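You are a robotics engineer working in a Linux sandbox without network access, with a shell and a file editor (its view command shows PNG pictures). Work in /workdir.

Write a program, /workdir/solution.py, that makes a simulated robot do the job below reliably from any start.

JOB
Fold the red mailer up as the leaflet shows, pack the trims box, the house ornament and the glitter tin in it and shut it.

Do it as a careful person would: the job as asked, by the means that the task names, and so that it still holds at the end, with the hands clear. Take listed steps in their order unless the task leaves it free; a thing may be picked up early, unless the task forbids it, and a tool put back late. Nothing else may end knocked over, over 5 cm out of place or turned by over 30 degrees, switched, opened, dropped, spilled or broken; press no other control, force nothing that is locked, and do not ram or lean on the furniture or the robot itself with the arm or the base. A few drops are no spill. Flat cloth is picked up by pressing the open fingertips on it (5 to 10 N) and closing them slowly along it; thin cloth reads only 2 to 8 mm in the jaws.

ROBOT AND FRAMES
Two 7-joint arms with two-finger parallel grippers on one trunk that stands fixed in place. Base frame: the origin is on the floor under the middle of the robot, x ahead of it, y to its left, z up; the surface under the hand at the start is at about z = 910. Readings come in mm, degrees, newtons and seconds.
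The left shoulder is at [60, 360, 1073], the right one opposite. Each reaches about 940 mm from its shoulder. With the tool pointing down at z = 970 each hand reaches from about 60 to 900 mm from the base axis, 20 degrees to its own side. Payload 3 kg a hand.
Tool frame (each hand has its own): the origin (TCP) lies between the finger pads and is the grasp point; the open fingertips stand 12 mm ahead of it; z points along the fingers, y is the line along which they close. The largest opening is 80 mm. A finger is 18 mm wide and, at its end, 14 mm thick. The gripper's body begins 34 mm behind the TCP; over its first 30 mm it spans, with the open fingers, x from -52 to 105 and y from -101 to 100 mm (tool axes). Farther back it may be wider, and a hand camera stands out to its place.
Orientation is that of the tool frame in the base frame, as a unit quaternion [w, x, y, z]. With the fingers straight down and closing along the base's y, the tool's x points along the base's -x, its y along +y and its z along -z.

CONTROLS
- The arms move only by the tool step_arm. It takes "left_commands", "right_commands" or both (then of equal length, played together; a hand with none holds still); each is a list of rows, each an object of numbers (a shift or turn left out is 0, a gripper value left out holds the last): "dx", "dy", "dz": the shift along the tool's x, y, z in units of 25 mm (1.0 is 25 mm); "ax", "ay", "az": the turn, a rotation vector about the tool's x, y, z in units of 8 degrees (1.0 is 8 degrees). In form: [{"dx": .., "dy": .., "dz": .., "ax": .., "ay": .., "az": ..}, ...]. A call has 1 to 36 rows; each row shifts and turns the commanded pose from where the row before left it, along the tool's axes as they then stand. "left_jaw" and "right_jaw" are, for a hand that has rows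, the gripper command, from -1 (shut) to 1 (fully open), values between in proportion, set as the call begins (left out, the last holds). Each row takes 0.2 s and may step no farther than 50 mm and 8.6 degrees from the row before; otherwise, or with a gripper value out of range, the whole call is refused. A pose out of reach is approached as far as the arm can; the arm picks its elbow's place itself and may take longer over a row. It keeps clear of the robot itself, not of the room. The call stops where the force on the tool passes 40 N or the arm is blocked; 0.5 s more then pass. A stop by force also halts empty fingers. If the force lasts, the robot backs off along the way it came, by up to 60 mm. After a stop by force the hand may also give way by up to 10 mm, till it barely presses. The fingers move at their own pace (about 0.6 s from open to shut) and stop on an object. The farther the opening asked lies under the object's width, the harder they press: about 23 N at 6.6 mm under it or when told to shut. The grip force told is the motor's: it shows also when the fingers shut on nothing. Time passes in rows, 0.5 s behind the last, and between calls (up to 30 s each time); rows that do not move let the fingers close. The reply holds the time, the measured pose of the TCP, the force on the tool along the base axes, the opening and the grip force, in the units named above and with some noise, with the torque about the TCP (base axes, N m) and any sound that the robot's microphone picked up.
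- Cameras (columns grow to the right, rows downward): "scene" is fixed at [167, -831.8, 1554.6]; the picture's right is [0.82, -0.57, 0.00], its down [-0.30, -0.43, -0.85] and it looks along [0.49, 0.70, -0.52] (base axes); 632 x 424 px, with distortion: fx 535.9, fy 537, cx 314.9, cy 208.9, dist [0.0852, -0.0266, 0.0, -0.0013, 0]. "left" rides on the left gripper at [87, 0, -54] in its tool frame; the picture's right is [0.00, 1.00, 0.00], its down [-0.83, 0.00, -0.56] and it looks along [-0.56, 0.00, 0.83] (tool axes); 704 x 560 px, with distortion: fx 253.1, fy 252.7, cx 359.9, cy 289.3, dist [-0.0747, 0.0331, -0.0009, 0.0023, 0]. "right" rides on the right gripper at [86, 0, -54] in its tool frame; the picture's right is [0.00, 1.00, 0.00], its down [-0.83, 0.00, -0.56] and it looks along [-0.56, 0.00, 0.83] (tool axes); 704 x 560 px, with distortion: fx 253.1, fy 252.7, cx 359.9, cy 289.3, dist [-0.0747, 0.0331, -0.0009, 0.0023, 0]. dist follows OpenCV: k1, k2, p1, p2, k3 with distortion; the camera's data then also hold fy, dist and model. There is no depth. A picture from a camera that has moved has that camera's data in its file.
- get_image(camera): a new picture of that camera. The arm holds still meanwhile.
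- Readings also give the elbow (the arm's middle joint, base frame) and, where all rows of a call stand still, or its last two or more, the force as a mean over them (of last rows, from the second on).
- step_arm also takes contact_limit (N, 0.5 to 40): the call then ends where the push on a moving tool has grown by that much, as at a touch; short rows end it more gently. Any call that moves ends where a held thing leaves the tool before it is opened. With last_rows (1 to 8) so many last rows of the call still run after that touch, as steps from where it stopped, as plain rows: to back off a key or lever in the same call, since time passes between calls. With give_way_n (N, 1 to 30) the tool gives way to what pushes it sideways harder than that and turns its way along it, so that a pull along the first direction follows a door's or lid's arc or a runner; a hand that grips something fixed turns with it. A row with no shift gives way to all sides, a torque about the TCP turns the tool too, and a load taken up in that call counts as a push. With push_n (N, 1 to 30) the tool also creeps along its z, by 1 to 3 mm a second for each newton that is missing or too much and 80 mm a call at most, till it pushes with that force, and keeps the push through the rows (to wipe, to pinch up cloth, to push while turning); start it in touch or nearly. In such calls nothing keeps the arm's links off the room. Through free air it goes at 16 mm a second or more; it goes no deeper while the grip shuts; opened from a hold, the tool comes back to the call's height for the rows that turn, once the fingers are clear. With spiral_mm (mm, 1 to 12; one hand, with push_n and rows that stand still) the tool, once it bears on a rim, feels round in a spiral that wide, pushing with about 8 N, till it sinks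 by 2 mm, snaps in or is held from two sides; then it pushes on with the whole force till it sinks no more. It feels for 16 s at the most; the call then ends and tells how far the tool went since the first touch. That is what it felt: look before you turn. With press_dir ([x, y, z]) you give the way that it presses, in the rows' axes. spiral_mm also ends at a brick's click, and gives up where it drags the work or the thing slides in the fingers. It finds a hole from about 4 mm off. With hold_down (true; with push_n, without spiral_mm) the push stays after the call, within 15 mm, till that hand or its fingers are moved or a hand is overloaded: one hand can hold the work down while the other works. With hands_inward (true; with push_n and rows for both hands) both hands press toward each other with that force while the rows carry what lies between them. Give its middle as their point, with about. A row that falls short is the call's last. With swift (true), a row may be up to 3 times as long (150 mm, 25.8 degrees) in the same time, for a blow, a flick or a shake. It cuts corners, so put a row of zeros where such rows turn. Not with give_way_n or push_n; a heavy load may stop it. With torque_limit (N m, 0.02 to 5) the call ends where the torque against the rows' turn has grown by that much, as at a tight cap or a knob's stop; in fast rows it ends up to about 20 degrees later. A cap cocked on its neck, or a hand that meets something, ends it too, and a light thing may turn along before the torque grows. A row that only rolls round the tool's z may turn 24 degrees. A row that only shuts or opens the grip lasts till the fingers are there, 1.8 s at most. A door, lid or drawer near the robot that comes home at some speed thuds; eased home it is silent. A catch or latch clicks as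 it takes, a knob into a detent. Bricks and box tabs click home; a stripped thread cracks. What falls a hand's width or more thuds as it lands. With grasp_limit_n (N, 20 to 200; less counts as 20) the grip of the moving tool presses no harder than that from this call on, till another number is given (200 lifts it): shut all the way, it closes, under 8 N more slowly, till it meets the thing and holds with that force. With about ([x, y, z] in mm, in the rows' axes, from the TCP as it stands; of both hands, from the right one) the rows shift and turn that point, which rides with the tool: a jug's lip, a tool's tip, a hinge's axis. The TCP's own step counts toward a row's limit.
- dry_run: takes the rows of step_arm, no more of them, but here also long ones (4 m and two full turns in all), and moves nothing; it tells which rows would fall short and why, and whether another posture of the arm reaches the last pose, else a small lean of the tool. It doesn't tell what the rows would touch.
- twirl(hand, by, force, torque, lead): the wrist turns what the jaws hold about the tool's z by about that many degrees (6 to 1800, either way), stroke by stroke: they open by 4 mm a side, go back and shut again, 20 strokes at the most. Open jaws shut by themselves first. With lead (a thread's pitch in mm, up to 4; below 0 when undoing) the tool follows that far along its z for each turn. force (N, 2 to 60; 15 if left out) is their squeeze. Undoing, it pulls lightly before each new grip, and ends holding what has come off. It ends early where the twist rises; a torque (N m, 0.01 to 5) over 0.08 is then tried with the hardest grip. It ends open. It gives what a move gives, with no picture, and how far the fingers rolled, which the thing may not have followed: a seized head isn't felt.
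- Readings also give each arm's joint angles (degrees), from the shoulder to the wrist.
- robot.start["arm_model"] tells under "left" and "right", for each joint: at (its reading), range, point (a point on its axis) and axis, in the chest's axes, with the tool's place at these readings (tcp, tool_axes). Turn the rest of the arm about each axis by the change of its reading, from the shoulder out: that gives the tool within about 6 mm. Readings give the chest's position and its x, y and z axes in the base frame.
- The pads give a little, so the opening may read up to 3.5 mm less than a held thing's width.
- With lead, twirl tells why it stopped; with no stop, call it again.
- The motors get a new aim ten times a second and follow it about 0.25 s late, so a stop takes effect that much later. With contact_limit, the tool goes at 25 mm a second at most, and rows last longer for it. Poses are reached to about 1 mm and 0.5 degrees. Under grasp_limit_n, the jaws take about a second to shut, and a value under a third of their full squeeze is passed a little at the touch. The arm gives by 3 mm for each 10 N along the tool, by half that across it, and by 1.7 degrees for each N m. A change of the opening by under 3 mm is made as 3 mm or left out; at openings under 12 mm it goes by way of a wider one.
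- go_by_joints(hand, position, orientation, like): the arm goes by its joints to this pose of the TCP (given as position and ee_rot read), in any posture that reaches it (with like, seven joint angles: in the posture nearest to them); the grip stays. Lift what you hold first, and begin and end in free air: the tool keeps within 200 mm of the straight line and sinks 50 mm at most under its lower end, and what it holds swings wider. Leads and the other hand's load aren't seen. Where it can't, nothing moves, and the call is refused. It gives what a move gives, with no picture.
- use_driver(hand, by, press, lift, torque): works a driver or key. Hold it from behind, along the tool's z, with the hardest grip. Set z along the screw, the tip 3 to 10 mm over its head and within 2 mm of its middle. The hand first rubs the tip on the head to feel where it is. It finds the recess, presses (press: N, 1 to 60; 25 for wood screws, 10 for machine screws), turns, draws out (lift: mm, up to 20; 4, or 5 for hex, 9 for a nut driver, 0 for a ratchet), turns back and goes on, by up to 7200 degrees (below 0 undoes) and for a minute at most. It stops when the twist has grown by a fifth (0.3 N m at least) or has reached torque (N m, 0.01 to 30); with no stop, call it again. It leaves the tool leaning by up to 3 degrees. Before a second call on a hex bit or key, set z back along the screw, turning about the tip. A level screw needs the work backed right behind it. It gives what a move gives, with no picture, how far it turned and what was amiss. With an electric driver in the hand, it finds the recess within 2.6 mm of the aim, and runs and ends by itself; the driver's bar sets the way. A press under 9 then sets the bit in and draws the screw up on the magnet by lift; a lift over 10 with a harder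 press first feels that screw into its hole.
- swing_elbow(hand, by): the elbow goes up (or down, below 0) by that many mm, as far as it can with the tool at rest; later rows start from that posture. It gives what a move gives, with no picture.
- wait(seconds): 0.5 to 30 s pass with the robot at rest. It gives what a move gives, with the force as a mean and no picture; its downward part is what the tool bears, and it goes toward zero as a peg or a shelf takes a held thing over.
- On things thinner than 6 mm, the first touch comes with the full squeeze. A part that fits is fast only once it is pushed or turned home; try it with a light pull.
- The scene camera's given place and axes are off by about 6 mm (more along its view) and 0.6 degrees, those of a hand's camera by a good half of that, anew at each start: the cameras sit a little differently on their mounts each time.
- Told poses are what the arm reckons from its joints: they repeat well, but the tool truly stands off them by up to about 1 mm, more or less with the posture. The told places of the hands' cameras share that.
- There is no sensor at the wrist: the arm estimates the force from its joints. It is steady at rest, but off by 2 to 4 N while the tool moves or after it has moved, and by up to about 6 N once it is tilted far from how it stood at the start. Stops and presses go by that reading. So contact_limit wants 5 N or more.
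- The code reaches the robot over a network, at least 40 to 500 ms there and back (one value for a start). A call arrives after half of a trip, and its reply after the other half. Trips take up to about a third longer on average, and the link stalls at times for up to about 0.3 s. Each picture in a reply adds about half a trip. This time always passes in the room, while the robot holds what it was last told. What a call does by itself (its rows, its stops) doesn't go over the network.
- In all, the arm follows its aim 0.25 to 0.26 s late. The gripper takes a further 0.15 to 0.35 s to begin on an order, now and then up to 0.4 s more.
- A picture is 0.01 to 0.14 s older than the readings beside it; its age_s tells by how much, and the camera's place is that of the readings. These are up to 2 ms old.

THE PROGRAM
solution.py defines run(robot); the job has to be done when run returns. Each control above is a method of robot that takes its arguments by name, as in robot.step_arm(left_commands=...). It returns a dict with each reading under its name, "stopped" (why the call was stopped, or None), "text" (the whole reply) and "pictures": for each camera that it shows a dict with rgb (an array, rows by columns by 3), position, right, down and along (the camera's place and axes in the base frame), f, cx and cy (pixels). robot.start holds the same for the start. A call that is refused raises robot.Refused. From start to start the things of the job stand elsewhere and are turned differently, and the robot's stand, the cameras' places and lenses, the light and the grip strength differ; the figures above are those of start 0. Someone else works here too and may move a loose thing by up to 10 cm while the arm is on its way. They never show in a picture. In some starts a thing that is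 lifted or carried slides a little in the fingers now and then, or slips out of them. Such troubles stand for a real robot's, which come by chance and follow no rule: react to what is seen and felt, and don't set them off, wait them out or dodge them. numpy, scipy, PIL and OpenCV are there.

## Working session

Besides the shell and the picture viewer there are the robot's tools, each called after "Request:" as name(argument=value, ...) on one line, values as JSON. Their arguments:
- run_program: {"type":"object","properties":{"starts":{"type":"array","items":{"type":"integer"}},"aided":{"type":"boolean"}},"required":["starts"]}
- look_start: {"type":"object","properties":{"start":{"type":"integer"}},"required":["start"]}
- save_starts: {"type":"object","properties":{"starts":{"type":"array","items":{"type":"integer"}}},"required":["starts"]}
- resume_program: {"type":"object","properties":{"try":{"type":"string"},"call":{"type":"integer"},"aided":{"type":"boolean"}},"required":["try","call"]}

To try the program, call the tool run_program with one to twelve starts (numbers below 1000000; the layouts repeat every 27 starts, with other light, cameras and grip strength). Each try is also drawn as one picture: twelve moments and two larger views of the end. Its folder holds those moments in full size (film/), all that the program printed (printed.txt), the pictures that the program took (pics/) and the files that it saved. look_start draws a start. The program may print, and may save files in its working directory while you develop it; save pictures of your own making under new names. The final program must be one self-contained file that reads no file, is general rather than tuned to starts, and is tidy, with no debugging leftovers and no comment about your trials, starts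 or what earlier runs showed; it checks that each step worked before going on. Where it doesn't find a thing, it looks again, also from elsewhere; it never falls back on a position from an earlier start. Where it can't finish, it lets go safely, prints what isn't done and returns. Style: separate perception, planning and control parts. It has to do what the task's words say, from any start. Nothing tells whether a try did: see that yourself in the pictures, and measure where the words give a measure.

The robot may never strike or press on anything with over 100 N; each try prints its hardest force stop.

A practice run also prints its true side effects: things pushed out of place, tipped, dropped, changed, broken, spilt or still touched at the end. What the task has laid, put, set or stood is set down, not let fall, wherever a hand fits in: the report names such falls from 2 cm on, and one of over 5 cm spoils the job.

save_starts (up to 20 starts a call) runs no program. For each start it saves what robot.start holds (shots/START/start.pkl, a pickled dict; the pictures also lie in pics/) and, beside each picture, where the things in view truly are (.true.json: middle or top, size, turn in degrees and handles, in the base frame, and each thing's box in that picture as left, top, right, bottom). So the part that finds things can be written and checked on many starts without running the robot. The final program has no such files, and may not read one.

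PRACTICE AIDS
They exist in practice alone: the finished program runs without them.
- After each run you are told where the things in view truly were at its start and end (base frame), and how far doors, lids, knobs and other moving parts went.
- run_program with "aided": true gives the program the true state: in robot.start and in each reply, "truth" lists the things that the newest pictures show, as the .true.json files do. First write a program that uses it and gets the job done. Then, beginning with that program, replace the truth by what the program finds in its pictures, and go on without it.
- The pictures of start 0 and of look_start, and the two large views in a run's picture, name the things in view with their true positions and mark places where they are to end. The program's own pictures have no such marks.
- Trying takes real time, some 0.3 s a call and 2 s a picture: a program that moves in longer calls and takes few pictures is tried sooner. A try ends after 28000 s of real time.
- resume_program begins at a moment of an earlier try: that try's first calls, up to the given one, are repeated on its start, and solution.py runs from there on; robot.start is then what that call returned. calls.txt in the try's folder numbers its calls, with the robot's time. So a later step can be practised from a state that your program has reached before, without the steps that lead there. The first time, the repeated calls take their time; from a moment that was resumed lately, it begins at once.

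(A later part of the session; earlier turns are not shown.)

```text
truly, at the end (base frame, mm): red mailer left wall top middle [561.0, 197.0, 979.0], turned to 93.5 degrees (shut 90.0, open 0.0); red mailer right wall top middle [559.0, 6.0, 980.0], turned to 88.6 degrees (shut 90.0, open 0.0); red mailer right front ear middle [529.0, 7.0, 944.0], turned to 89.5 degrees (shut 90.0, open 0.0); red mailer left lid wing middle [563.0, 187.0, 952.0], turned to 92.9 degrees (shut 90.0, open 0.0); red mailer right lid wing middle [561.0, 15.0, 952.0], turned to 92.0 degrees (shut 90.0, open 0.0); red mailer left outer wall middle [561.0, 200.0, 946.0], turned to 89.6 degrees (shut 90.0, open 0.0); red mailer right outer wall middle [559.0, 3.0, 946.0], turned to 89.6 degrees (shut 90.0, open 0.0); red mailer left inner wall middle [561.0, 193.0, 946.0], turned to 85.9 degrees (shut 90.0, open 0.0); red mailer right inner wall middle [559.0, 10.0, 946.0], turned to 90.8 degrees (shut 90.0, open 0.0); red mailer lid middle [560.0, 102.0, 977.0], turned to 91.2 degrees (shut 90.0, open 0.0); red mailer front wall middle [506.0, 102.0, 945.0], turned to 89.3 degrees (shut 90.0, open 0.0); red mailer tuck flap middle [509.0, 102.0, 945.0], turned to 88.5 degrees (shut 90.0, open 0.0); red mailer back wall middle [614.0, 101.0, 946.0], turned to 91.1 degrees (shut 90.0, open 0.0); dishwasher tablet middle [620.0, 410.0, 917.0], turned -66.0 degrees; window wall middle [442.0, -340.0, 949.0], turned -135.0 degrees; snowy tree middle [565.0, -307.0, 957.0], turned -90.0 degrees
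truly, parts that move: red mailer front wall turns from 90 (shut) to 0 (open) degrees: 0 at the start, 0 to 148.5 on the way, 89.3 at the end; red mailer left front ear turns from 90 (shut) to 0 (open) degrees: -0 at the start, -32.4 to 127.9 on the way, 89.5 at the end; red mailer left outer wall turns from 90 (shut) to 0 (open) degrees: -0 at the start, -0 to 90.4 on the way, 89.6 at the end; red mailer right inner wall turns from 90 (shut) to 0 (open) degrees: 0 at the start, 0 to 109.9 on the way, 90.8 at the end; red mailer right outer wall turns from 90 (shut) to 0 (open) degrees: -0 at the start, -1.3 to 90.4 on the way, 89.6 at the end; red mailer right wall top turns from 90 (shut) to 0 (open) degrees: 0 at the start, -0.5 to 99 on the way, 88.6 at the end; red mailer left back ear turns from 90 (shut) to 0 (open) degrees: 0 at the start, -27.9 to 137.3 on the way, 89.5 at the end; red mailer right front ear turns from 90 (shut) to 0 (open) degrees: -0 at the start, -32.4 to 123.6 on the way, 89.5 at the end
The mailer is folded, packed and shut.

start 102: the program ran to its end; ended at 1155 s after 644 calls; force stops 0; side effects: none; picture: runs/145_start102/film.png
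truly, at the start (base frame, mm): red mailer middle [642.0, 96.0, 911.0], turned -112.0 degrees; trims box middle [776.0, -183.0, 919.0], turned -64.0 degrees; red mailer inside top [646.0, 95.0, 913.0], turned -112.0 degrees; house ornament middle [574.0, -223.0, 919.0], turned -178.0 degrees; glitter tin middle [656.0, -157.0, 919.0], turned 144.0 degrees; red door gable middle [552.0, -400.0, 975.0], turned -135.0 degrees; blue window gable middle [581.0, -430.0, 975.0], turned -135.0 degrees; snowy tree middle [615.0, -307.0, 957.0], turned -90.0 degrees; window wall middle [522.0, -370.0, 949.0], turned -135.0 degrees; window wall middle [492.0, -340.0, 949.0], turned -135.0 degrees; snowy tree middle [668.0, -360.0, 957.0], turned -90.0 degrees; wall holder middle [537.0, -385.0, 919.0], turned -135.0 degrees; red mailer front wall middle [561.0, 129.0, 911.0], turned to 0.0 degrees (shut 90.0, open 0.0); red mailer left front ear middle [606.0, 239.0, 911.0], turned to -0.0 degrees (shut 90.0, open 0.0); red mailer right front ear middle [518.0, 18.0, 911.0], turned to -0.0 degrees (shut 90.0, open 0.0); red mailer right inner wall middle [566.0, -96.0, 911.0], turned to 0.0 degrees (shut 90.0, open 0.0)
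truly, at the end (base frame, mm): red mailer right wall top middle [573.0, 5.0, 980.0], turned to 88.6 degrees (shut 90.0, open 0.0); red mailer left wall top middle [569.0, 196.0, 979.0], turned to 90.8 degrees (shut 90.0, open 0.0); red mailer right front ear middle [543.0, 5.0, 944.0], turned to 89.5 degrees (shut 90.0, open 0.0); red mailer left front ear middle [538.0, 195.0, 944.0], turned to 89.5 degrees (shut 90.0, open 0.0); red mailer right lid wing middle [574.0, 15.0, 952.0], turned to 92.5 degrees (shut 90.0, open 0.0); red mailer left lid wing middle [571.0, 186.0, 952.0], turned to 93.1 degrees (shut 90.0, open 0.0); red mailer right outer wall middle [573.0, 2.0, 946.0], turned to 89.6 degrees (shut 90.0, open 0.0); red mailer left outer wall middle [568.0, 199.0, 946.0], turned to 89.6 degrees (shut 90.0, open 0.0); red mailer right inner wall middle [573.0, 9.0, 946.0], turned to 90.8 degrees (shut 90.0, open 0.0); red mailer left inner wall middle [569.0, 192.0, 946.0], turned to 88.6 degrees (shut 90.0, open 0.0); red mailer lid middle [571.0, 101.0, 977.0], turned to 91.5 degrees (shut 90.0, open 0.0); red mailer front wall middle [516.0, 99.0, 945.0], turned to 89.3 degrees (shut 90.0, open 0.0); red mailer back wall middle [624.0, 102.0, 946.0], turned to 91.0 degrees (shut 90.0, open 0.0); window wall middle [492.0, -340.0, 949.0], turned -135.0 degrees; dishwasher tablet middle [670.0, 410.0, 917.0], turned -66.0 degrees; snowy tree middle [615.0, -307.0, 957.0], turned -90.0 degrees
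truly, parts that move: red mailer front wall turns from 90 (shut) to 0 (open) degrees: 0 at the start, 0 to 147.4 on the way, 89.3 at the end; red mailer left front ear turns from 90 (shut) to 0 (open) degrees: -0 at the start, -27.9 to 125.5 on the way, 89.5 at the end; red mailer right front ear turns from 90 (shut) to 0 (open) degrees: -0 at the start, -27.9 to 126.8 on the way, 89.5 at the end; red mailer right inner wall turns from 90 (shut) to 0 (open) degrees: 0 at the start, 0 to 109.8 on the way, 90.8 at the end; red mailer right wall top turns from 90 (shut) to 0 (open) degrees: 0 at the start, -0.6 to 98.9 on the way, 88.6 at the end; red mailer right outer wall turns from 90 (shut) to 0 (open) degrees: -0 at the start, -0 to 90.4 on the way, 89.6 at the end; red mailer right back ear turns from 90 (shut) to 0 (open) degrees: 0 at the start, -25.6 to 136.7 on the way, 89.5 at the end; red mailer left outer wall turns from 90 (shut) to 0 (open) degrees: -0 at the start, -0 to 90.4 on the way, 89.6 at the end
The mailer is folded, packed and shut.

start 103: the program ran to its end; ended at 1064 s after 711 calls; force stops 0; side effects: none; picture: runs/145_start103/film.png
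truly, at the start (base frame, mm): red mailer middle [647.0, -16.0, 911.0], turned 2.0 degrees; trims box middle [730.0, -216.0, 919.0], turned 93.0 degrees; red mailer inside top [647.0, -12.0, 913.0], turned 2.0 degrees; house ornament middle [531.0, -289.0, 919.0], turned -9.0 degrees; glitter tin middle [609.0, -327.0, 919.0], turned -101.0 degrees; window wall middle [442.0, -440.0, 949.0], turned -135.0 degrees; red door gable middle [502.0, -500.0, 975.0], turned -135.0 degrees; window wall middle [472.0, -470.0, 949.0], turned -135.0 degrees; snowy tree middle [565.0, -407.0, 957.0], turned -90.0 degrees; blue window gable middle [531.0, -529.0, 975.0], turned -135.0 degrees; wall holder middle [487.0, -485.0, 919.0], turned -135.0 degrees; snowy tree middle [618.0, -460.0, 957.0], turned -90.0 degrees; red mailer left back ear middle [525.0, 67.0, 911.0], turned to 0.0 degrees (shut 90.0, open 0.0); red mailer back wall middle [644.0, 72.0, 911.0], turned to -0.0 degrees (shut 90.0, open 0.0); red mailer left outer wall middle [515.0, -20.0, 911.0], turned to -0.0 degrees (shut 90.0, open 0.0); red mailer left lid wing middle [529.0, 155.0, 911.0], turned to 0.0 degrees (shut 90.0, open 0.0)
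truly, at the end (base frame, mm): red mailer right wall top middle [559.0, -35.0, 980.0], turned to 87.9 degrees (shut 90.0, open 0.0); red mailer left wall top middle [557.0, 156.0, 979.0], turned to 92.1 degrees (shut 90.0, open 0.0); red mailer right front ear middle [528.0, -35.0, 944.0], turned to 89.5 degrees (shut 90.0, open 0.0); red mailer left front ear middle [527.0, 155.0, 944.0], turned to 89.5 degrees (shut 90.0, open 0.0); red mailer right lid wing middle [560.0, -26.0, 952.0], turned to 90.5 degrees (shut 90.0, open 0.0); red mailer left lid wing middle [559.0, 147.0, 952.0], turned to 90.9 degrees (shut 90.0, open 0.0); red mailer right outer wall middle [559.0, -38.0, 946.0], turned to 89.6 degrees (shut 90.0, open 0.0); red mailer left outer wall middle [557.0, 159.0, 946.0], turned to 89.6 degrees (shut 90.0, open 0.0); red mailer right inner wall middle [559.0, -31.0, 946.0], turned to 91.5 degrees (shut 90.0, open 0.0); red mailer left inner wall middle [557.0, 152.0, 946.0], turned to 87.3 degrees (shut 90.0, open 0.0); red mailer lid middle [558.0, 61.0, 977.0], turned to 91.1 degrees (shut 90.0, open 0.0); red mailer front wall middle [504.0, 60.0, 945.0], turned to 89.3 degrees (shut 90.0, open 0.0); red mailer tuck flap middle [507.0, 60.0, 945.0], turned to 88.5 degrees (shut 90.0, open 0.0); dishwasher tablet middle [622.0, 311.0, 917.0], turned -63.0 degrees; dishwasher tablet middle [635.0, 370.0, 917.0], turned -78.0 degrees; dishwasher program dial middle [453.0, 265.0, 797.0], turned to 0.0 degrees (shut 0.0, open 240.0)
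truly, parts that move: red mailer left back ear turns from 90 (shut) to 0 (open) degrees: 0 at the start, -25.2 to 136 on the way, 89.5 at the end; red mailer back wall turns from 90 (shut) to 0 (open) degrees: -0 at the start, -1.1 to 147.8 on the way, 91.1 at the end; red mailer left outer wall turns from 90 (shut) to 0 (open) degrees: -0 at the start, -0.8 to 90.4 on the way, 89.6 at the end; red mailer left lid wing turns from 90 (shut) to 0 (open) degrees: 0 at the start, -0.4 to 171.7 on the way, 90.9 at the end; red mailer front wall turns from 90 (shut) to 0 (open) degrees: 0 at the start, 0 to 147.6 on the way, 89.3 at the end; red mailer lid turns from 90 (shut) to 0 (open) degrees: -0 at the start, -6.6 to 91.1 on the way, 91.1 at the end; red mailer tuck flap turns from 90 (shut) to 0 (open) degrees: -0 at the start, -0 to 110.7 on the way, 88.5 at the end; red mailer left front ear turns from 90 (shut) to 0 (open) degrees: -0 at the start, -28.5 to 126.8 on the way, 89.5 at the end
The mailer is folded, packed and shut.

start 104: the program ran to its end; ended at 1212 s after 627 calls; force stops 0; side effects: none; picture: runs/145_start104/film.png
truly, at the start (base frame, mm): red mailer middle [628.0, 181.0, 911.0], turned -97.0 degrees; trims box middle [765.0, -149.0, 919.0], turned 122.0 degrees; red mailer inside top [632.0, 181.0, 913.0], turned -97.0 degrees; house ornament middle [514.0, -57.0, 919.0], turned -169.0 degrees; glitter tin middle [560.0, -164.0, 919.0], turned 8.0 degrees; snowy tree middle [565.0, -257.0, 957.0], turned -90.0 degrees; snowy tree middle [618.0, -310.0, 957.0], turned -90.0 degrees; red door gable middle [502.0, -350.0, 975.0], turned -135.0 degrees; blue window gable middle [531.0, -380.0, 975.0],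 turned -135.0 degrees; window wall middle [472.0, -320.0, 949.0], turned -135.0 degrees; red mailer left front ear middle [557.0, 310.0, 911.0], turned to -0.0 degrees (shut 90.0, open 0.0); window wall middle [442.0, -290.0, 949.0], turned -135.0 degrees; red mailer left outer wall middle [645.0, 313.0, 911.0], turned to -0.0 degrees (shut 90.0, open 0.0); red mailer left wall top middle [650.0, 350.0, 911.0], turned to 0.0 degrees (shut 90.0, open 0.0); red mailer left inner wall middle [654.0, 386.0, 911.0], turned to 0.0 degrees (shut 90.0, open 0.0); red mailer right inner wall middle [602.0, -24.0, 911.0], turned to 0.0 degrees (shut 90.0, open 0.0)
truly, at the end (base frame, mm): red mailer middle [560.0, 100.0, 911.0], turned -89.0 degrees; red mailer right wall top middle [561.0, 5.0, 980.0], turned to 89.8 degrees (shut 90.0, open 0.0); red mailer left wall top middle [559.0, 195.0, 980.0], turned to 89.9 degrees (shut 90.0, open 0.0); red mailer right lid wing middle [562.0, 14.0, 952.0], turned to 93.0 degrees (shut 90.0, open 0.0); red mailer left lid wing middle [561.0, 185.0, 952.0], turned to 93.6 degrees (shut 90.0, open 0.0); red mailer right outer wall middle [561.0, 1.0, 946.0], turned to 89.6 degrees (shut 90.0, open 0.0); red mailer left outer wall middle [559.0, 198.0, 946.0], turned to 89.6 degrees (shut 90.0, open 0.0); red mailer right inner wall middle [561.0, 8.0, 946.0], turned to 89.6 degrees (shut 90.0, open 0.0); red mailer left inner wall middle [559.0, 191.0, 946.0], turned to 89.5 degrees (shut 90.0, open 0.0); red mailer lid middle [560.0, 100.0, 977.0], turned to 91.1 degrees (shut 90.0, open 0.0); red mailer front wall middle [506.0, 99.0, 945.0], turned to 89.3 degrees (shut 90.0, open 0.0); red mailer tuck flap middle [509.0,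 99.0, 945.0], turned to 88.5 degrees (shut 90.0, open 0.0); window wall middle [442.0, -290.0, 949.0], turned -135.0 degrees; red mailer back wall middle [613.0, 100.0, 946.0], turned to 91.1 degrees (shut 90.0, open 0.0); snowy tree middle [565.0, -257.0, 957.0], turned -90.0 degrees; window wall middle [472.0, -320.0, 949.0], turned -135.0 degrees
truly, parts that move: red mailer left front ear turns from 90 (shut) to 0 (open) degrees: -0 at the start, -27.9 to 126.1 on the way, 89.5 at the end; red mailer left outer wall turns from 90 (shut) to 0 (open) degrees: -0 at the start, -0.2 to 90.4 on the way, 89.6 at the end; red mailer left wall top turns from 90 (shut) to 0 (open) degrees: 0 at the start, 0 to 99 on the way, 89.9 at the end; red mailer left inner wall turns from 90 (shut) to 0 (open) degrees: 0 at the start, 0 to 109.3 on the way, 89.5 at the end; red mailer right inner wall turns from 90 (shut) to 0 (open) degrees: 0 at the start, 0 to 99.9 on the way, 89.6 at the end; red mailer right wall top turns from 90 (shut) to 0 (open) degrees: 0 at the start, -0.3 to 98.9 on the way, 89.8 at the end; red mailer right outer wall turns from 90 (shut) to 0 (open) degrees: -0 at the start, -1.1 to 90.4 on the way, 89.6 at the end; red mailer right back ear turns from 90 (shut) to 0 (open) degrees: 0 at the start, -29.1 to 134.2 on the way, 89.5 at the end
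The mailer is folded, packed and shut.

start 105: the program ran to its end; ended at 1051 s after 734 calls; force stops 0; side effects: none; picture: runs/145_start105/film.png
truly, at the start (base frame, mm): red mailer middle [682.0, 165.0, 911.0], turned 37.0 degrees; trims box middle [817.0, -158.0, 919.0], turned 36.0 degrees; red mailer inside top [679.0, 169.0, 913.0], turned 37.0 degrees; house ornament middle [577.0, -154.0, 919.0], turned 165.0 degrees; glitter tin middle [672.0, -57.0, 919.0], turned 79.0 degrees; snowy tree middle [615.0, -257.0, 957.0], turned -90.0 degrees; red mailer lid middle [578.0, 305.0, 911.0], turned to -0.0 degrees (shut 90.0, open 0.0); red mailer tuck flap middle [528.0, 372.0, 911.0], turned to -0.0 degrees (shut 90.0, open 0.0); snowy tree middle [668.0, -310.0, 957.0], turned -90.0 degrees; red door gable middle [552.0, -350.0, 975.0], turned -135.0 degrees; red mailer back wall middle [629.0, 236.0, 911.0], turned to -0.0 degrees (shut 90.0, open 0.0); red mailer right lid wing middle [668.0, 372.0, 911.0], turned to 0.0 degrees (shut 90.0, open 0.0); blue window gable middle [581.0, -380.0, 975.0], turned -135.0 degrees; red mailer left lid wing middle [488.0, 238.0, 911.0], turned to 0.0 degrees (shut 90.0, open 0.0); window wall middle [522.0, -320.0, 949.0], turned -135.0 degrees; window wall middle [492.0, -290.0, 949.0], turned -135.0 degrees
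truly, at the end (base frame, mm): red mailer right wall top middle [574.0, 5.0, 980.0], turned to 88.4 degrees (shut 90.0, open 0.0); red mailer left wall top middle [571.0, 196.0, 980.0], turned to 89.6 degrees (shut 90.0, open 0.0); red mailer left front ear middle [540.0, 195.0, 944.0], turned to 89.5 degrees (shut 90.0, open 0.0); red mailer right front ear middle [543.0, 5.0, 944.0], turned to 89.5 degrees (shut 90.0, open 0.0); red mailer right lid wing middle [575.0, 13.0, 952.0], turned to 89.7 degrees (shut 90.0, open 0.0); red mailer left lid wing middle [572.0, 187.0, 952.0], turned to 90.7 degrees (shut 90.0, open 0.0); red mailer right outer wall middle [574.0, 2.0, 946.0], turned to 89.6 degrees (shut 90.0, open 0.0); red mailer left outer wall middle [571.0, 199.0, 946.0], turned to 89.6 degrees (shut 90.0, open 0.0); red mailer right inner wall middle [574.0, 9.0, 946.0], turned to 91.0 degrees (shut 90.0, open 0.0); red mailer left inner wall middle [571.0, 192.0, 946.0], turned to 89.8 degrees (shut 90.0, open 0.0); red mailer lid middle [572.0, 100.0, 977.0], turned to 91.2 degrees (shut 90.0, open 0.0); red mailer front wall middle [518.0, 99.0, 945.0], turned to 89.3 degrees (shut 90.0, open 0.0); red mailer tuck flap middle [521.0, 100.0, 945.0], turned to 88.4 degrees (shut 90.0, open 0.0); window wall middle [492.0, -290.0, 949.0], turned -135.0 degrees; snowy tree middle [615.0, -257.0, 957.0], turned -90.0 degrees; window wall middle [522.0, -320.0, 949.0], turned -135.0 degrees
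truly, parts that move: red mailer lid turns from 90 (shut) to 0 (open) degrees: -0 at the start, -6.6 to 91.2 on the way, 91.2 at the end; red mailer tuck flap turns from 90 (shut) to 0 (open) degrees: -0 at the start, -0 to 108.8 on the way, 88.4 at the end; red mailer back wall turns from 90 (shut) to 0 (open) degrees: -0 at the start, -0.1 to 149.4 on the way, 91.1 at the end; red mailer right lid wing turns from 90 (shut) to 0 (open) degrees: 0 at the start, -1.5 to 169.6 on the way, 89.7 at the end; red mailer left lid wing turns from 90 (shut) to 0 (open) degrees: 0 at the start, -0.7 to 172 on the way, 90.7 at the end; red mailer left front ear turns from 90 (shut) to 0 (open) degrees: -0 at the start, -31 to 125.5 on the way, 89.5 at the end; red mailer left outer wall turns from 90 (shut) to 0 (open) degrees: -0 at the start, -0.6 to 90.4 on the way, 89.6 at the end; red mailer left wall top turns from 90 (shut) to 0 (open) degrees: -0 at the start, -0 to 99.2 on the way, 89.6 at the end
The mailer is folded, packed and shut.

start 106: the program ran to its end; ended at 1030 s after 698 calls; force stops 0; side effects: none; picture: runs/145_start106/film.png
truly, at the start (base frame, mm): red mailer middle [532.0, 155.0, 911.0], turned -90.0 degrees; trims box middle [792.0, -54.0, 919.0], turned -21.0 degrees; red mailer inside top [536.0, 155.0, 913.0], turned -90.0 degrees; house ornament middle [600.0, -149.0, 919.0], turned -112.0 degrees; glitter tin middle [696.0, -150.0, 919.0], turned 128.0 degrees; window wall middle [442.0, -290.0, 949.0], turned -135.0 degrees; red door gable middle [502.0, -350.0, 975.0], turned -135.0 degrees; window wall middle [472.0, -320.0, 949.0], turned -135.0 degrees; red mailer left back ear middle [619.0,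 274.0, 911.0], turned to 0.0 degrees (shut 90.0, open 0.0); red mailer left wall top middle [533.0, 325.0, 911.0], turned to 0.0 degrees (shut 90.0, open 0.0); snowy tree middle [565.0, -257.0, 957.0], turned -90.0 degrees; red mailer left outer wall middle [533.0, 288.0, 911.0], turned to -0.0 degrees (shut 90.0, open 0.0); red mailer left inner wall middle [533.0, 362.0, 911.0], turned to 0.0 degrees (shut 90.0, open 0.0); blue window gable middle [531.0, -380.0, 975.0], turned -135.0 degrees; red mailer left lid wing middle [707.0, 266.0, 911.0], turned to 0.0 degrees (shut 90.0, open 0.0); dishwasher tablet middle [620.0, 460.0, 917.0], turned -66.0 degrees
truly, at the end (base frame, mm): red mailer right wall top middle [562.0, 2.0, 980.0], turned to 88.4 degrees (shut 90.0, open 0.0); red mailer left wall top middle [560.0, 192.0, 980.0], turned to 88.6 degrees (shut 90.0, open 0.0); red mailer right front ear middle [532.0, 2.0, 944.0], turned to 89.5 degrees (shut 90.0, open 0.0); red mailer right lid wing middle [563.0, 10.0, 953.0], turned to 89.9 degrees (shut 90.0, open 0.0); red mailer left lid wing middle [562.0, 184.0, 953.0], turned to 89.8 degrees (shut 90.0, open 0.0); red mailer right outer wall middle [562.0, -1.0, 946.0], turned to 89.6 degrees (shut 90.0, open 0.0); red mailer left outer wall middle [560.0, 196.0, 946.0], turned to 89.6 degrees (shut 90.0, open 0.0); red mailer right inner wall middle [562.0, 6.0, 946.0], turned to 91.0 degrees (shut 90.0, open 0.0); red mailer left inner wall middle [560.0, 189.0, 946.0], turned to 90.8 degrees (shut 90.0, open 0.0); red mailer lid middle [561.0, 97.0, 978.0], turned to 90.8 degrees (shut 90.0, open 0.0); red mailer front wall middle [507.0, 97.0, 945.0], turned to 89.2 degrees (shut 90.0, open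 0.0); red mailer tuck flap middle [510.0, 97.0, 945.0], turned to 88.8 degrees (shut 90.0, open 0.0); window wall middle [442.0, -290.0, 949.0], turned -135.0 degrees; snowy tree middle [565.0, -257.0, 957.0], turned -90.0 degrees; window wall middle [472.0, -320.0, 949.0], turned -135.0 degrees; red door gable middle [502.0, -350.0, 975.0], turned -135.0 degrees
truly, parts that move: red mailer left back ear turns from 90 (shut) to 0 (open) degrees: 0 at the start, -29.1 to 133.5 on the way, 89.5 at the end; red mailer left wall top turns from 90 (shut) to 0 (open) degrees: 0 at the start, 0 to 99.3 on the way, 88.6 at the end; red mailer left outer wall turns from 90 (shut) to 0 (open) degrees: -0 at the start, -0 to 90.3 on the way, 89.6 at the end; red mailer left inner wall turns from 90 (shut) to 0 (open) degrees: 0 at the start, -0.1 to 109 on the way, 90.8 at the end; red mailer left lid wing turns from 90 (shut) to 0 (open) degrees: 0 at the start, -0.4 to 170.5 on the way, 89.8 at the end; red mailer right wall top turns from 90 (shut) to 0 (open) degrees: 0 at the start, -0.5 to 99 on the way, 88.4 at the end; red mailer right outer wall turns from 90 (shut) to 0 (open) degrees: -0 at the start, -1.8 to 90.4 on the way, 89.6 at the end; red mailer right back ear turns from 90 (shut) to 0 (open) degrees: 0 at the start, -29.1 to 135.9 on the way, 89.5 at the end
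The mailer is folded, packed and shut.

start 107: the program ran to its end; ended at 1022 s after 663 calls; force stops 0; side effects: none; picture: runs/145_start107/film.png
truly, at the start (base frame, mm): red mailer middle [614.0, 129.0, 911.0], turned -149.0 degrees; trims box middle [603.0, -234.0, 919.0], turned 175.0 degrees; red mailer inside top [616.0, 126.0, 913.0], turned -149.0 degrees; house ornament middle [494.0, -201.0, 919.0], turned 75.0 degrees; glitter tin middle [701.0, -198.0, 919.0], turned -92.0 degrees; red mailer right front ear middle [467.0, 142.0, 911.0], turned to -0.0 degrees (shut 90.0, open 0.0); snowy tree middle [515.0, -357.0, 957.0], turned -90.0 degrees; snowy tree middle [568.0, -410.0, 957.0], turned -90.0 degrees; red mailer right outer wall middle [500.0, 61.0, 911.0], turned to -0.0 degrees (shut 90.0, open 0.0); red mailer front wall middle [569.0, 204.0, 911.0], turned to 0.0 degrees (shut 90.0, open 0.0); red mailer right wall top middle [468.0, 41.0, 911.0], turned to -0.0 degrees (shut 90.0, open 0.0); red door gable middle [452.0, -450.0, 975.0], turned -135.0 degrees; blue window gable middle [481.0, -479.0, 975.0], turned -135.0 degrees; red mailer right inner wall middle [437.0, 23.0, 911.0], turned to 0.0 degrees (shut 90.0, open 0.0); window wall middle [422.0, -420.0, 949.0], turned -135.0 degrees; red mailer right back ear middle [556.0, -6.0, 911.0], turned to 0.0 degrees (shut 90.0, open 0.0)
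truly, at the end (base frame, mm): red mailer right wall top middle [529.0, -12.0, 980.0], turned to 89.1 degrees (shut 90.0, open 0.0); red mailer left wall top middle [507.0, 177.0, 980.0], turned to 89.8 degrees (shut 90.0, open 0.0); red mailer left front ear middle [477.0, 174.0, 944.0], turned to 89.5 degrees (shut 90.0, open 0.0); red mailer right lid wing middle [529.0, -3.0, 953.0], turned to 91.1 degrees (shut 90.0, open 0.0); red mailer left lid wing middle [509.0, 169.0, 953.0], turned to 91.2 degrees (shut 90.0, open 0.0); red mailer right outer wall middle [530.0, -15.0, 946.0], turned to 89.6 degrees (shut 90.0, open 0.0); red mailer left outer wall middle [507.0, 181.0, 946.0], turned to 89.6 degrees (shut 90.0, open 0.0); red mailer right inner wall middle [529.0, -8.0, 946.0], turned to 90.3 degrees (shut 90.0, open 0.0); red mailer left inner wall middle [507.0, 173.0, 946.0], turned to 89.6 degrees (shut 90.0, open 0.0); red mailer lid middle [518.0, 83.0, 978.0], turned to 90.5 degrees (shut 90.0, open 0.0); red mailer front wall middle [464.0, 76.0, 945.0], turned to 89.3 degrees (shut 90.0, open 0.0); red mailer tuck flap middle [467.0, 77.0, 946.0], turned to 89.1 degrees (shut 90.0, open 0.0); red mailer back wall middle [571.0, 89.0, 946.0], turned to 91.1 degrees (shut 90.0, open 0.0); dishwasher tablet middle [570.0, 360.0, 917.0], turned -66.0 degrees; snowy tree middle [515.0, -357.0, 957.0], turned -90.0 degrees; dishwasher tablet middle [585.0, 420.0, 917.0], turned -78.0 degrees
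truly, parts that move: red mailer right front ear turns from 90 (shut) to 0 (open) degrees: -0 at the start, -32.7 to 126.4 on the way, 89.5 at the end; red mailer right outer wall turns from 90 (shut) to 0 (open) degrees: -0 at the start, -0.9 to 90.4 on the way, 89.6 at the end; red mailer front wall turns from 90 (shut) to 0 (open) degrees: 0 at the start, 0 to 148.6 on the way, 89.3 at the end; red mailer right wall top turns from 90 (shut) to 0 (open) degrees: -0 at the start, -0.6 to 98.8 on the way, 89.1 at the end; red mailer right inner wall turns from 90 (shut) to 0 (open) degrees: 0 at the start, 0 to 109.8 on the way, 90.3 at the end; red mailer right back ear turns from 90 (shut) to 0 (open) degrees: 0 at the start, -23.3 to 133.4 on the way, 89.5 at the end; red mailer right lid wing turns from 90 (shut) to 0 (open) degrees: 0 at the start, -1.5 to 172 on the way, 91.1 at the end; red mailer left front ear turns from 90 (shut) to 0 (open) degrees: -0 at the start, -32.7 to 126.9 on the way, 89.5 at the end
The mailer is folded, packed and shut.
```

```bash
cd /workdir; ls; cat src/p6_job.py
```

```text
__pycache__
build.sh
dev.py
drop.py
dv.py
e1.py
e2.py
e3.py
e4.py
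e5.py
e6.py
e7.py
ed.py
geo.py
kin.py
kin2.py
last.sh
lay.py
lib.py
m1.png
main.py
main_v108.py
main_v118.py
main_v145.py
mock.py
mock2.py
mont.py
o1.txt
o2.txt
pics
rm.py
rooms.pkl
runs
s2.pkl
seq.py
shots
solution.py
src
src_bak1
src_bak10
src_bak2
src_bak3
src_bak4
src_bak5
src_bak6
src_bak7
src_bak8
src_bak9
start0
t1.py
t10.py
t11.py
t12.py
t13.py
t14.py
t15.py
t16.py
t17.py
t18.py
t19.py
t2.py
t20.py
t21.py
t22.py
t23.py
t24.py
t25.py
t26.py
t27.py
t28.py
t29.py
t3.py
t30.py
t31.py
t32.py
t33.py
t34.py
t35.py
t36.py
t37.py
t38.py
t39.py
t4.py
t40.py
t5.py
t6.py
t7.py
t8.py
t9.py
tr.sh
tr1.sh
view
vw.py
wrapper_solution.py


# =================================================================================================
# The job
# =================================================================================================

OTHER = {"right": "left", "left": "right"}
SURVEY = ((0, 70, -100, 20, 240), (-40, 80, -160, 32, 230), (-40, 170, 115, -20, 250))
SEARCH = ((600, -150), (720, -50), (520, -280), (620, 250), (700, -300), (700, 400))


class Worker:
    """Looks and moves relative to the mailer. A left hand's poses are the right one's, mirrored."""

    def __init__(self, robot):
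        self.arms, self.world = Arms(robot), World(910.0)
        self.room = self.work_pose = None
        self.setbacks = 0                        # how often the present step has gone wrong
        self.cramps = 0                          # and how often that was for lack of room or reach

    def at(self, hand, pose):
        return self.world.mailer @ mirrored(pose, SIDES[hand])

    def go(self, hand, *poses, jaw=None, **options):
        self.arms.move({hand: [self.at(hand, pose) for pose in poses]},
                       None if jaw is None else {hand: jaw}, **options)

    def go_both(self, **paths):
        self.arms.move({hand: [self.at(hand, pose) for pose in poses] for hand, poses in paths.items()})

    def here(self, hand, measured=False):
        pose = self.arms.pose(hand) if measured else self.arms.aim[hand]
        return mirrored(inverse(self.world.mailer) @ pose, SIDES[hand])

    def approach(self, hand, *poses, jaw):
        """From free air to the first pose, which the hand turns for in the lobby, and on."""
        self.go(hand, make_pose(LOBBY, poses[0]), jaw=jaw)
        self.arms.forget(hand)
        self.go(hand, *poses, settle=True)

    def retire(self, hand, lookout=LOOKOUTS[0]):
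        """From free air to the lookout."""
        here = self.here(hand)
        if np.abs(here - lookout).max() > 12:
            far = np.linalg.norm(here[:3, 3] - LOOKOUTS[0][:3, 3]) > 70
            lobby = make_pose((*LOBBY[:2], max(LOBBY[2], here[2, 3])), here)
            self.go(hand, *[lobby] * int(far), lookout, lookout)
        self.arms.forget(hand)
        self.arms.take_posture(hand, ELBOW_UP)

    def look(self, moved=None):
        """Brings the hands to their lookouts and measures the mailer, with more views if it isn't as
        expected. moved: crease: the angle it should now have."""
        world, views, moved = self.world, [], moved or {}
        suspects = sorted(CREASES, key=lambda name: name not in moved) if self.setbacks else moved
        for lookout, cameras in zip(LOOKOUTS, (SIDES, (*SIDES, "scene"))):
            for hand in SIDES:
                self.retire(hand, lookout)
            views += [self.arms.view(camera) for camera in cameras]
            state, share = world.track(views, moved, suspects)
            if share > 0.62 and all(abs(state[name] - moved.get(name, world.state[name])) < 15 for name in CREASES):
                break
        if share < 0.6:
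            raise Trouble("the mailer isn't seen as it should be")
        world.accept(state)
        world.track_packed(views)

    def drift(self, *hands):
        """How far the hands' cameras show the mailer off its place, and the share of its rims found."""
        state, share = self.world.locate([self.arms.view(hand) for hand in hands], self.world.state)
        return np.linalg.norm(mailer_pose(state)[:3, 3] - self.world.mailer[:3, 3]), share

    def check_place(self, *hands):
        """Makes sure, just before a touch, that the mailer is still where it was measured."""
        distance, share = self.drift(*hands)
        if share > 0.55 and distance > 6:
            raise Trouble("the mailer has moved")
        if share < 0.35 and not self.setbacks:
            raise Trouble("the mailer isn't seen where it was")

    def shut_on_card(self, hand, least=1.5, most=8.0):
        if not least < self.arms.set_jaws(hand, 0) < most:
            raise Trouble(f"the {hand} hand missed the card")

    def hold_front(self, hand, u, height=34.0, pitch=0.0):
        """Pinches the front wall. Gives the hand's pose."""
        pose = front_pinch(u, self.world.state["front"], height, pitch)
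        self.approach(hand, make_pose((u + 20, FRONT_V - 10, 160), pose), raised(pose, 70), jaw=36)
        self.check_place(hand)
        self.go(hand, pose, step=15, settle=True)
        self.shut_on_card(hand)
        return pose

    def hold_side(self, hand):
        """Pinches the hand's own side wall, once that is rolled in. Gives the hand's pose."""
        self.approach(hand, shift(x=60) @ backed(SIDE_HOLD, 90), backed(SIDE_HOLD, 60), jaw=34)
        self.check_place(hand)
        self.go(hand, SIDE_HOLD, step=15, settle=True)
        self.shut_on_card(hand, 5, 13)
        return SIDE_HOLD

    def let_go(self, hand, opening=30.0, distance=60.0):
        self.arms.set_jaws(hand, opening, rows=3)
        self.go(hand, backed(self.here(hand), distance))
        self.arms.forget(hand)

    def hold_down(self, hand, pose, force=25.0):
        self.arms.press(hand, self.at(hand, pose), force)

    def crease(self, hand, wall, pose_at, tool_point, angles, goal):
        """Presses a wall on through the angles till it is at the goal or resists. Gives the last."""
        for angle in angles:
            self.go(hand, pose_at(angle), pose_at(angle))
            if fold_reached(self.here(hand, True), tool_point, wall) > goal or self.arms.force(hand)[2] > 20:
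                break
        return angle

    def require(self, names, least, most=180):
        for name in names:
            if not least <= self.world.state[name] <= most:
                raise Trouble(f"the {name} stands at {self.world.state[name]:.0f} degrees")


class Layout(Worker):
    """Surveys the counter, moves the things about and lays the blank out at the counter's edge."""

    def overlook(self, station):
        """Both hands look at the flat blank from one of the survey's stations."""
        ahead, aside, azimuth, pitch, distance = station
        x, y, z = np.clip(apply(self.world.mailer, BLANK_MIDDLE), (520, 0, 0), (640, 180, 2000))
        poses = {hand: placed((x + ahead, y - side * aside, z), downward(side * azimuth, pitch), (0, 0, distance))
                 for hand, side in SIDES.items()}
        self.travel(**poses)
        return [self.arms.view(hand) for hand in SIDES]

    def travel(self, **poses):
        """Up, over and down."""
        aim = self.arms.aim
        self.arms.move({hand: [risen(hand, aim[hand], 0.9 * max(pose[2, 3] - aim[hand][2, 3], 0)), pose, pose, pose]
                        for hand, pose in poses.items()}, settle=True)
        self.arms.forget(*poses)

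    def stand_by(self, hand, aside=380):
        self.travel(**{hand: placed((430, 10 - aside * SIDES[hand], self.world.state["z"] + 290), downward(180))})

    def glance(self, place, azimuth, pitch, y):
        """A view from a place overhead, in a list: by the hand that works at that y, or else by the
        other one. The list is empty if neither gets there."""
        for hand in sorted(SIDES, key=lambda hand: SIDES[hand] * (y - 150)):
            with suppress(OutOfReach):
                self.stand_by(OTHER[hand])
                self.travel(**{hand: placed(place, downward(azimuth * SIDES[hand], pitch))})
                return [self.arms.view(hand)]
        return []

    def survey(self):
        world = self.world
        first = [self.arms.view(*pair) for pair in self.arms.robot.start["pictures"].items()]
        world.state, _ = search_blank(first, world.state)
        views = [view for station in SURVEY for view in self.overlook(station)] + [self.arms.view("scene")]
        world.state, _ = search_blank(views, world.state)
        if not world.calibrate(views):
            raise Trouble("the flat blank wasn't found")
        edge = find_counter_edge(views + first, world.state)
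        if edge is None:
            raise Trouble("the counter's edge wasn't found")
        for aside in (190, 380):
            self.stand_by("right", aside)
            views.append(self.arms.view("right"))
        for name in world.find_things(views, THINGS):
            views += self.seek(name)
        self.room = Room(carve_heights(views + first, world.state), world.state["z"], edge).without(world.things)
        self.work_pose = choose_work_pose(self.room)

    def seek(self, name):
        """Looks for a thing from above, where it was last and here and there. Gives the views."""
        world, views, stations = self.world, [], list(SEARCH)
        if name in world.things:
            x, y = world.things[name][:2, 3]
            stations.insert(0, (min(x - 30, 700), y))
        for x, y in stations:
            latest = self.glance((x, y, world.state["z"] + 290), 180, 10, y)
            views += latest
            if found := latest and not world.find_things(latest, [name]):
                break
        if found or name in world.things and world.find_fallen(views, name):
            near = self.look_down(name)          # in a single view a thing on its edge can pass for a flat one
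            if found and world.track_thing(near, name) or world.find_fallen(near, name):
                return views
        raise Trouble(f"the {name} wasn't found")

    def look_down(self, name):
        """Two views straight down, beside a thing."""
        x, y, z = self.world.things[name][:3, 3]
        views = [view for ahead, aside in ((-50, -50), (0, 50))
                 for view in self.glance((min(x + ahead, 790), y + aside, z + 260), -20, -35, y)]
        if not views:
            raise OutOfReach(f"no hand gets over the {name}")
        return views

    def look_round(self, name):
        """Sees more exactly how much room there is round a thing."""
        views, state = self.look_down(name), self.world.state
        self.room = self.room.lowered(np.minimum(carve_heights(views, state),
                                                 slope_heights(views, state, self.world.things[name][:2, 3])))
        if not self.world.track_thing(views, name):
            self.seek(name)

    def look_at_blank(self):
        views = self.overlook(SURVEY[0])
        state, share = self.world.locate(views, self.world.state)
        if share < 0.7:
            views += self.overlook(SURVEY[1])
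            state, share = self.world.locate(views, search_blank(views, state)[0])
        if share < 0.6:
            raise Trouble("the flat blank wasn't found")
        self.world.expect(mailer_pose(state))

    def room_for(self, name, state=None, but=None):
        """The room with the mailer and the other things in it."""
        others = {other: pose for other, pose in self.world.things.items() if other not in (name, but)}
        return self.room.holding(others, state or self.world.state)

    def routes(self, name, hand, end, points, loaded=False):
        """Ways for the hand to a pose, the best first."""
        start, places = self.arms.aim[hand], [LOBBY]
        if loaded:
            places += itertools.product((190, 240, 290), (-25, 30), (start[2, 3] - self.room.z, 115))
        detours = [apply(self.world.mailer, np.multiply(place, (side, 1, 1))) for place in places
                   for side in (1, -1) if place is LOBBY or side * (self.world.state["y"] - start[1, 3]) > 0]
        ways = plan_routes(self.room_for(name), hand, start, end, points, [start[:3, 3]] * loaded + detours, loaded)
        return [poses for cost, poses in ways if cost < ways[0][0] + 8]

    def choose_grasp(self, name, plain, sequel=None):
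        """The hand, its grasp in the thing's frame and its way there; None if none has room.
        sequel(hand, grasp): the ranked ways to go on from a grasp."""
        pose = self.world.things[name]
        grasps = plan_grasps(self.room_for(name), name, pose, plain)
        if sequel:
            grasps = ranked([(cost + way[0], hand, grasp) for cost, hand, grasp in thinned(grasps, pose)
                             for way in sequel(hand, grasp)[:1]], np.inf)
        for _, hand, grasp in grasps[:12]:
            self.stand_by(OTHER[hand])
            route = self.routes(name, hand, way_down(pose @ grasp)[0], hand_points(GRASP_OPENING))[0]
            if self.arms.reaches({hand: route + way_down(pose @ grasp)}):
                return hand, grasp, route
        return None

    def come_over(self, hand, name, route, opening):
        """Takes the route to above a thing. Tells whether that is still where it was."""
        before = self.world.things[name]
        self.arms.move({hand: [*route, route[-1]]}, {hand: opening}, settle=True)
        self.arms.forget(hand)
        if not self.world.track_thing([self.arms.view(hand)], name):
            self.seek(name)
            return False
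        return displacement(name, before, self.world.things[name]) < 10

    def pick_up(self, name, plain, sequel=None):
        """Takes a thing, with a plain grasp or with any; makes room for that first if need be.
        Gives the hand and its pose in the thing's frame."""
        looked, wary = False, True
        for _ in range(8):
            if self.world.standing_height(name):
                self.topple(name)
            elif choice := self.choose_grasp(name, plain, sequel):
                hand, grasp, route = choice
                if self.come_over(hand, name, route, GRASP_OPENING):
                    if self.grip(hand, name, grasp, wary):
                        return hand, grasp
                    wary = False
            elif not looked:
                self.look_round(name)
                looked = True
            elif plain and self.choose_grasp(name, False):
                self.park(name, self.room.reserving([], self.work_pose))
            else:
                self.make_room(name)
        raise Trouble(f"the {name} could not be taken")

    def grip(self, hand, name, grasp, wary):
        """From above a thing down to it and, with it, up a little. Tells whether it was caught.
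        wary: a last look from close by has to show it in its place."""
        arms, world, place = self.arms, self.world, self.world.things[name]
        above, near, pose = way_down(place @ grasp)
        arms.move({hand: [near]}, step=20, settle=True)
        if not wary or world.track_thing([arms.view(hand)], name) and displacement(name, place, world.things[name]) < 8:
            arms.move({hand: [pose]}, step=8, contact_limit=12)
            if 44 < arms.set_jaws(hand, 0, rows=5) < 64:
                arms.move({hand: [raised(pose, 10), near]}, step=15, carrying=True)
                return True
            arms.set_jaws(hand, GRASP_OPENING)
        arms.move({hand: [near, above]}, step=20)
        arms.forget(hand)
        return False

    def make_room(self, name):
        """Takes away a neighbour that hems a thing in, or else pushes the thing."""
        things = self.world.things
        distances = {other: np.linalg.norm(things[other][:3, 3] - things[name][:3, 3]) for other in things
                     if other != name and other not in self.world.packed}
        neighbour = next((other for other in sorted(distances, key=distances.get)
                          if distances[other] < 170 and self.choose_grasp(other, False)), None)
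        helps = neighbour and plan_grasps(self.room_for(name, None, neighbour), name, things[name], False)
        if not helps and self.push_free(name):
            return
        if not neighbour:
            raise OutOfReach(f"there is no room to take the {name}")
        self.park(neighbour, self.room.reserving([], self.work_pose, things[name]))

    def push_free(self, name):
        """Pushes a thing that is hemmed in to where it can be taken. Tells whether there is a way."""
        for _, hand, poses, end in plan_pushes(self.room_for(name), name, self.world.things[name])[:10]:
            if self.push(name, hand, poses):
                self.world.things[name] = end
                self.seek(name)
                return True
        return False

    def topple(self, name):
        """Lays a thing flat that has come to stand on an edge."""
        ways = plan_topples(self.room_for(name), name, self.world.things[name], self.world.standing_height(name))
        if not any(self.push(name, hand, poses) for _, hand, poses in ways[:10]):
            raise OutOfReach(f"there is no room to lay the {name} flat")
        self.seek(name)

    def push(self, name, hand, poses):
        """Takes the shut fingers down to the first pose, through the others and up, if the arm can."""
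        arms = self.arms
        self.stand_by(OTHER[hand])
        route = self.routes(name, hand, raised(way_down(poses[0])[0], 30), hand_points(0))[0]
        if not arms.reaches({hand: route + poses}):
            return False
        arms.move({hand: route}, {hand: 0}, settle=True)
        arms.move({hand: way_down(poses[0])}, step=10)
        arms.move({hand: poses}, step=5)
        arms.move({hand: way_down(poses[-2])[::-1]}, step=15, settle=True)
        arms.forget(hand)
        return True

    def carry(self, hand, name, grasp, *poses):
        load = apply(inverse(grasp), thing_points(name) - (0, 0, 8))
        routes = self.routes(name, hand, poses[0], np.vstack([hand_points(50), load]), loaded=True)
        route = next((route for route in routes[:8] if self.arms.reaches({hand: route})), routes[0])
        self.arms.move({hand: [*route, *poses[1:], poses[-1]]}, step=25, carrying=True, settle=True)

    def park(self, name, taken):
        """Sets a thing down where it is out of the way and easy to take."""
        arms, things = self.arms, self.world.things

        def spots(hand, grasp):
            later = self.room_for(name, open_box(self.work_pose))
            return plan_parking(self.room_for(name), later, taken, name, things[name], hand, grasp)

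        hand, grasp = self.pick_up(name, False, spots)
        spot = next((spot for _, spot in spots(hand, grasp)[:10] if arms.reaches({hand: way_down(spot @ grasp)})),
                    things[name])
        above, near, pose = way_down(spot @ grasp)
        self.carry(hand, name, grasp, near)
        arms.move({hand: [raised(pose, 0.7)] * 2}, step=8, carrying=True)
        arms.set_jaws(hand, GRASP_OPENING)
        arms.forget(hand)
        things[name] = spot
        self.come_over(hand, name, [near, above], GRASP_OPENING)

    def lay_out(self):
        """Clears the way and slides the blank till its front wall stands out over the edge."""
        for name in THINGS if self.setbacks else ():
            self.seek(name)
        seen, unsettled = False, set() if self.setbacks else set(THINGS)
        for _ in range(24):
            off = inverse(self.work_pose) @ self.world.mailer
            arrived = abs(off[0, 3]) < 12 and -10 < off[1, 3] < 3 and abs(yaw_of(off)) < 2
            path = [self.world.mailer] if arrived else plan_slide(self.room, self.world.mailer, self.work_pose)
            taken = self.room.reserving(path, self.work_pose)
            gaps = {name: taken.clearance([pose], thing_points(name))[0] for name, pose in self.world.things.items()}
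            movers = [name for name in sorted(gaps, key=gaps.get)
                      if gaps[name] < 4 or arrived and name in unsettled and self.is_awkward(name)]
            if movers:
                self.park(movers[0], taken)
                unsettled.discard(movers[0])
                seen = False
            elif not seen:
                self.look_at_blank()
                seen = True
            elif arrived:
                return
            else:
                self.slide(path)
                seen = False
        raise Trouble("the blank didn't get to the counter's edge")

    def is_awkward(self, name):
        """Whether a thing will be hard to take once the box stands in the arm's way."""
        later = self.room_for(name, open_box(self.room.handy_pose(self.work_pose[1, 3])))
        return not ranked(plan_grasps(later, name, self.world.things[name], False), 2)

    def slide(self, path):
        """Slides the blank along as much of the path as the hands can with one hold, and as it follows."""
        arms = self.arms

        def cage(poses, gap, height=0.0):
            return {hand: [raised(pose @ notch_pose(*notch, gap), height) for pose in poses]
                    for hand, notch in notches.items()}

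        for count, notches in plan_strokes(self.room.holding(self.world.things), path)[:8]:
            above, stroke = cage(path[:1], 5, 60), cage([*path[:count:3], path[count - 1]], 0)
            if arms.reaches({hand: above[hand] + stroke[hand] for hand in SIDES}):
                break
        else:
            raise OutOfReach("the blank can't be slid from where it lies")
        arms.move(cage(path[:1] * 3, 5, 60), dict.fromkeys(SIDES, NOTCH_OPENING), settle=True)
        arms.forget(*SIDES)
        self.check_place(*SIDES)
        try:
            arms.move(cage(path[:1], 5, 5), step=15, settle=True)
            arms.move(cage(path[:1], 5, -0.4), step=2)
            arms.move(cage(path[:1], 0.8, -0.4), step=3)
            for stage in np.array_split(np.array(path[:count]), 1 + count // 5):
                arms.move(cage(stage, 0.8, -0.4), step=9)
                self.world.expect(stage[-1])
                if self.drift(*SIDES)[0] > 10:
                    break
            arms.move(cage(stage[-1:], 2, 6), step=3)
        finally:
            arms.move({hand: [raised(arms.aim[hand], 55)] for hand in SIDES}, step=20)
            arms.forget(*SIDES)
```

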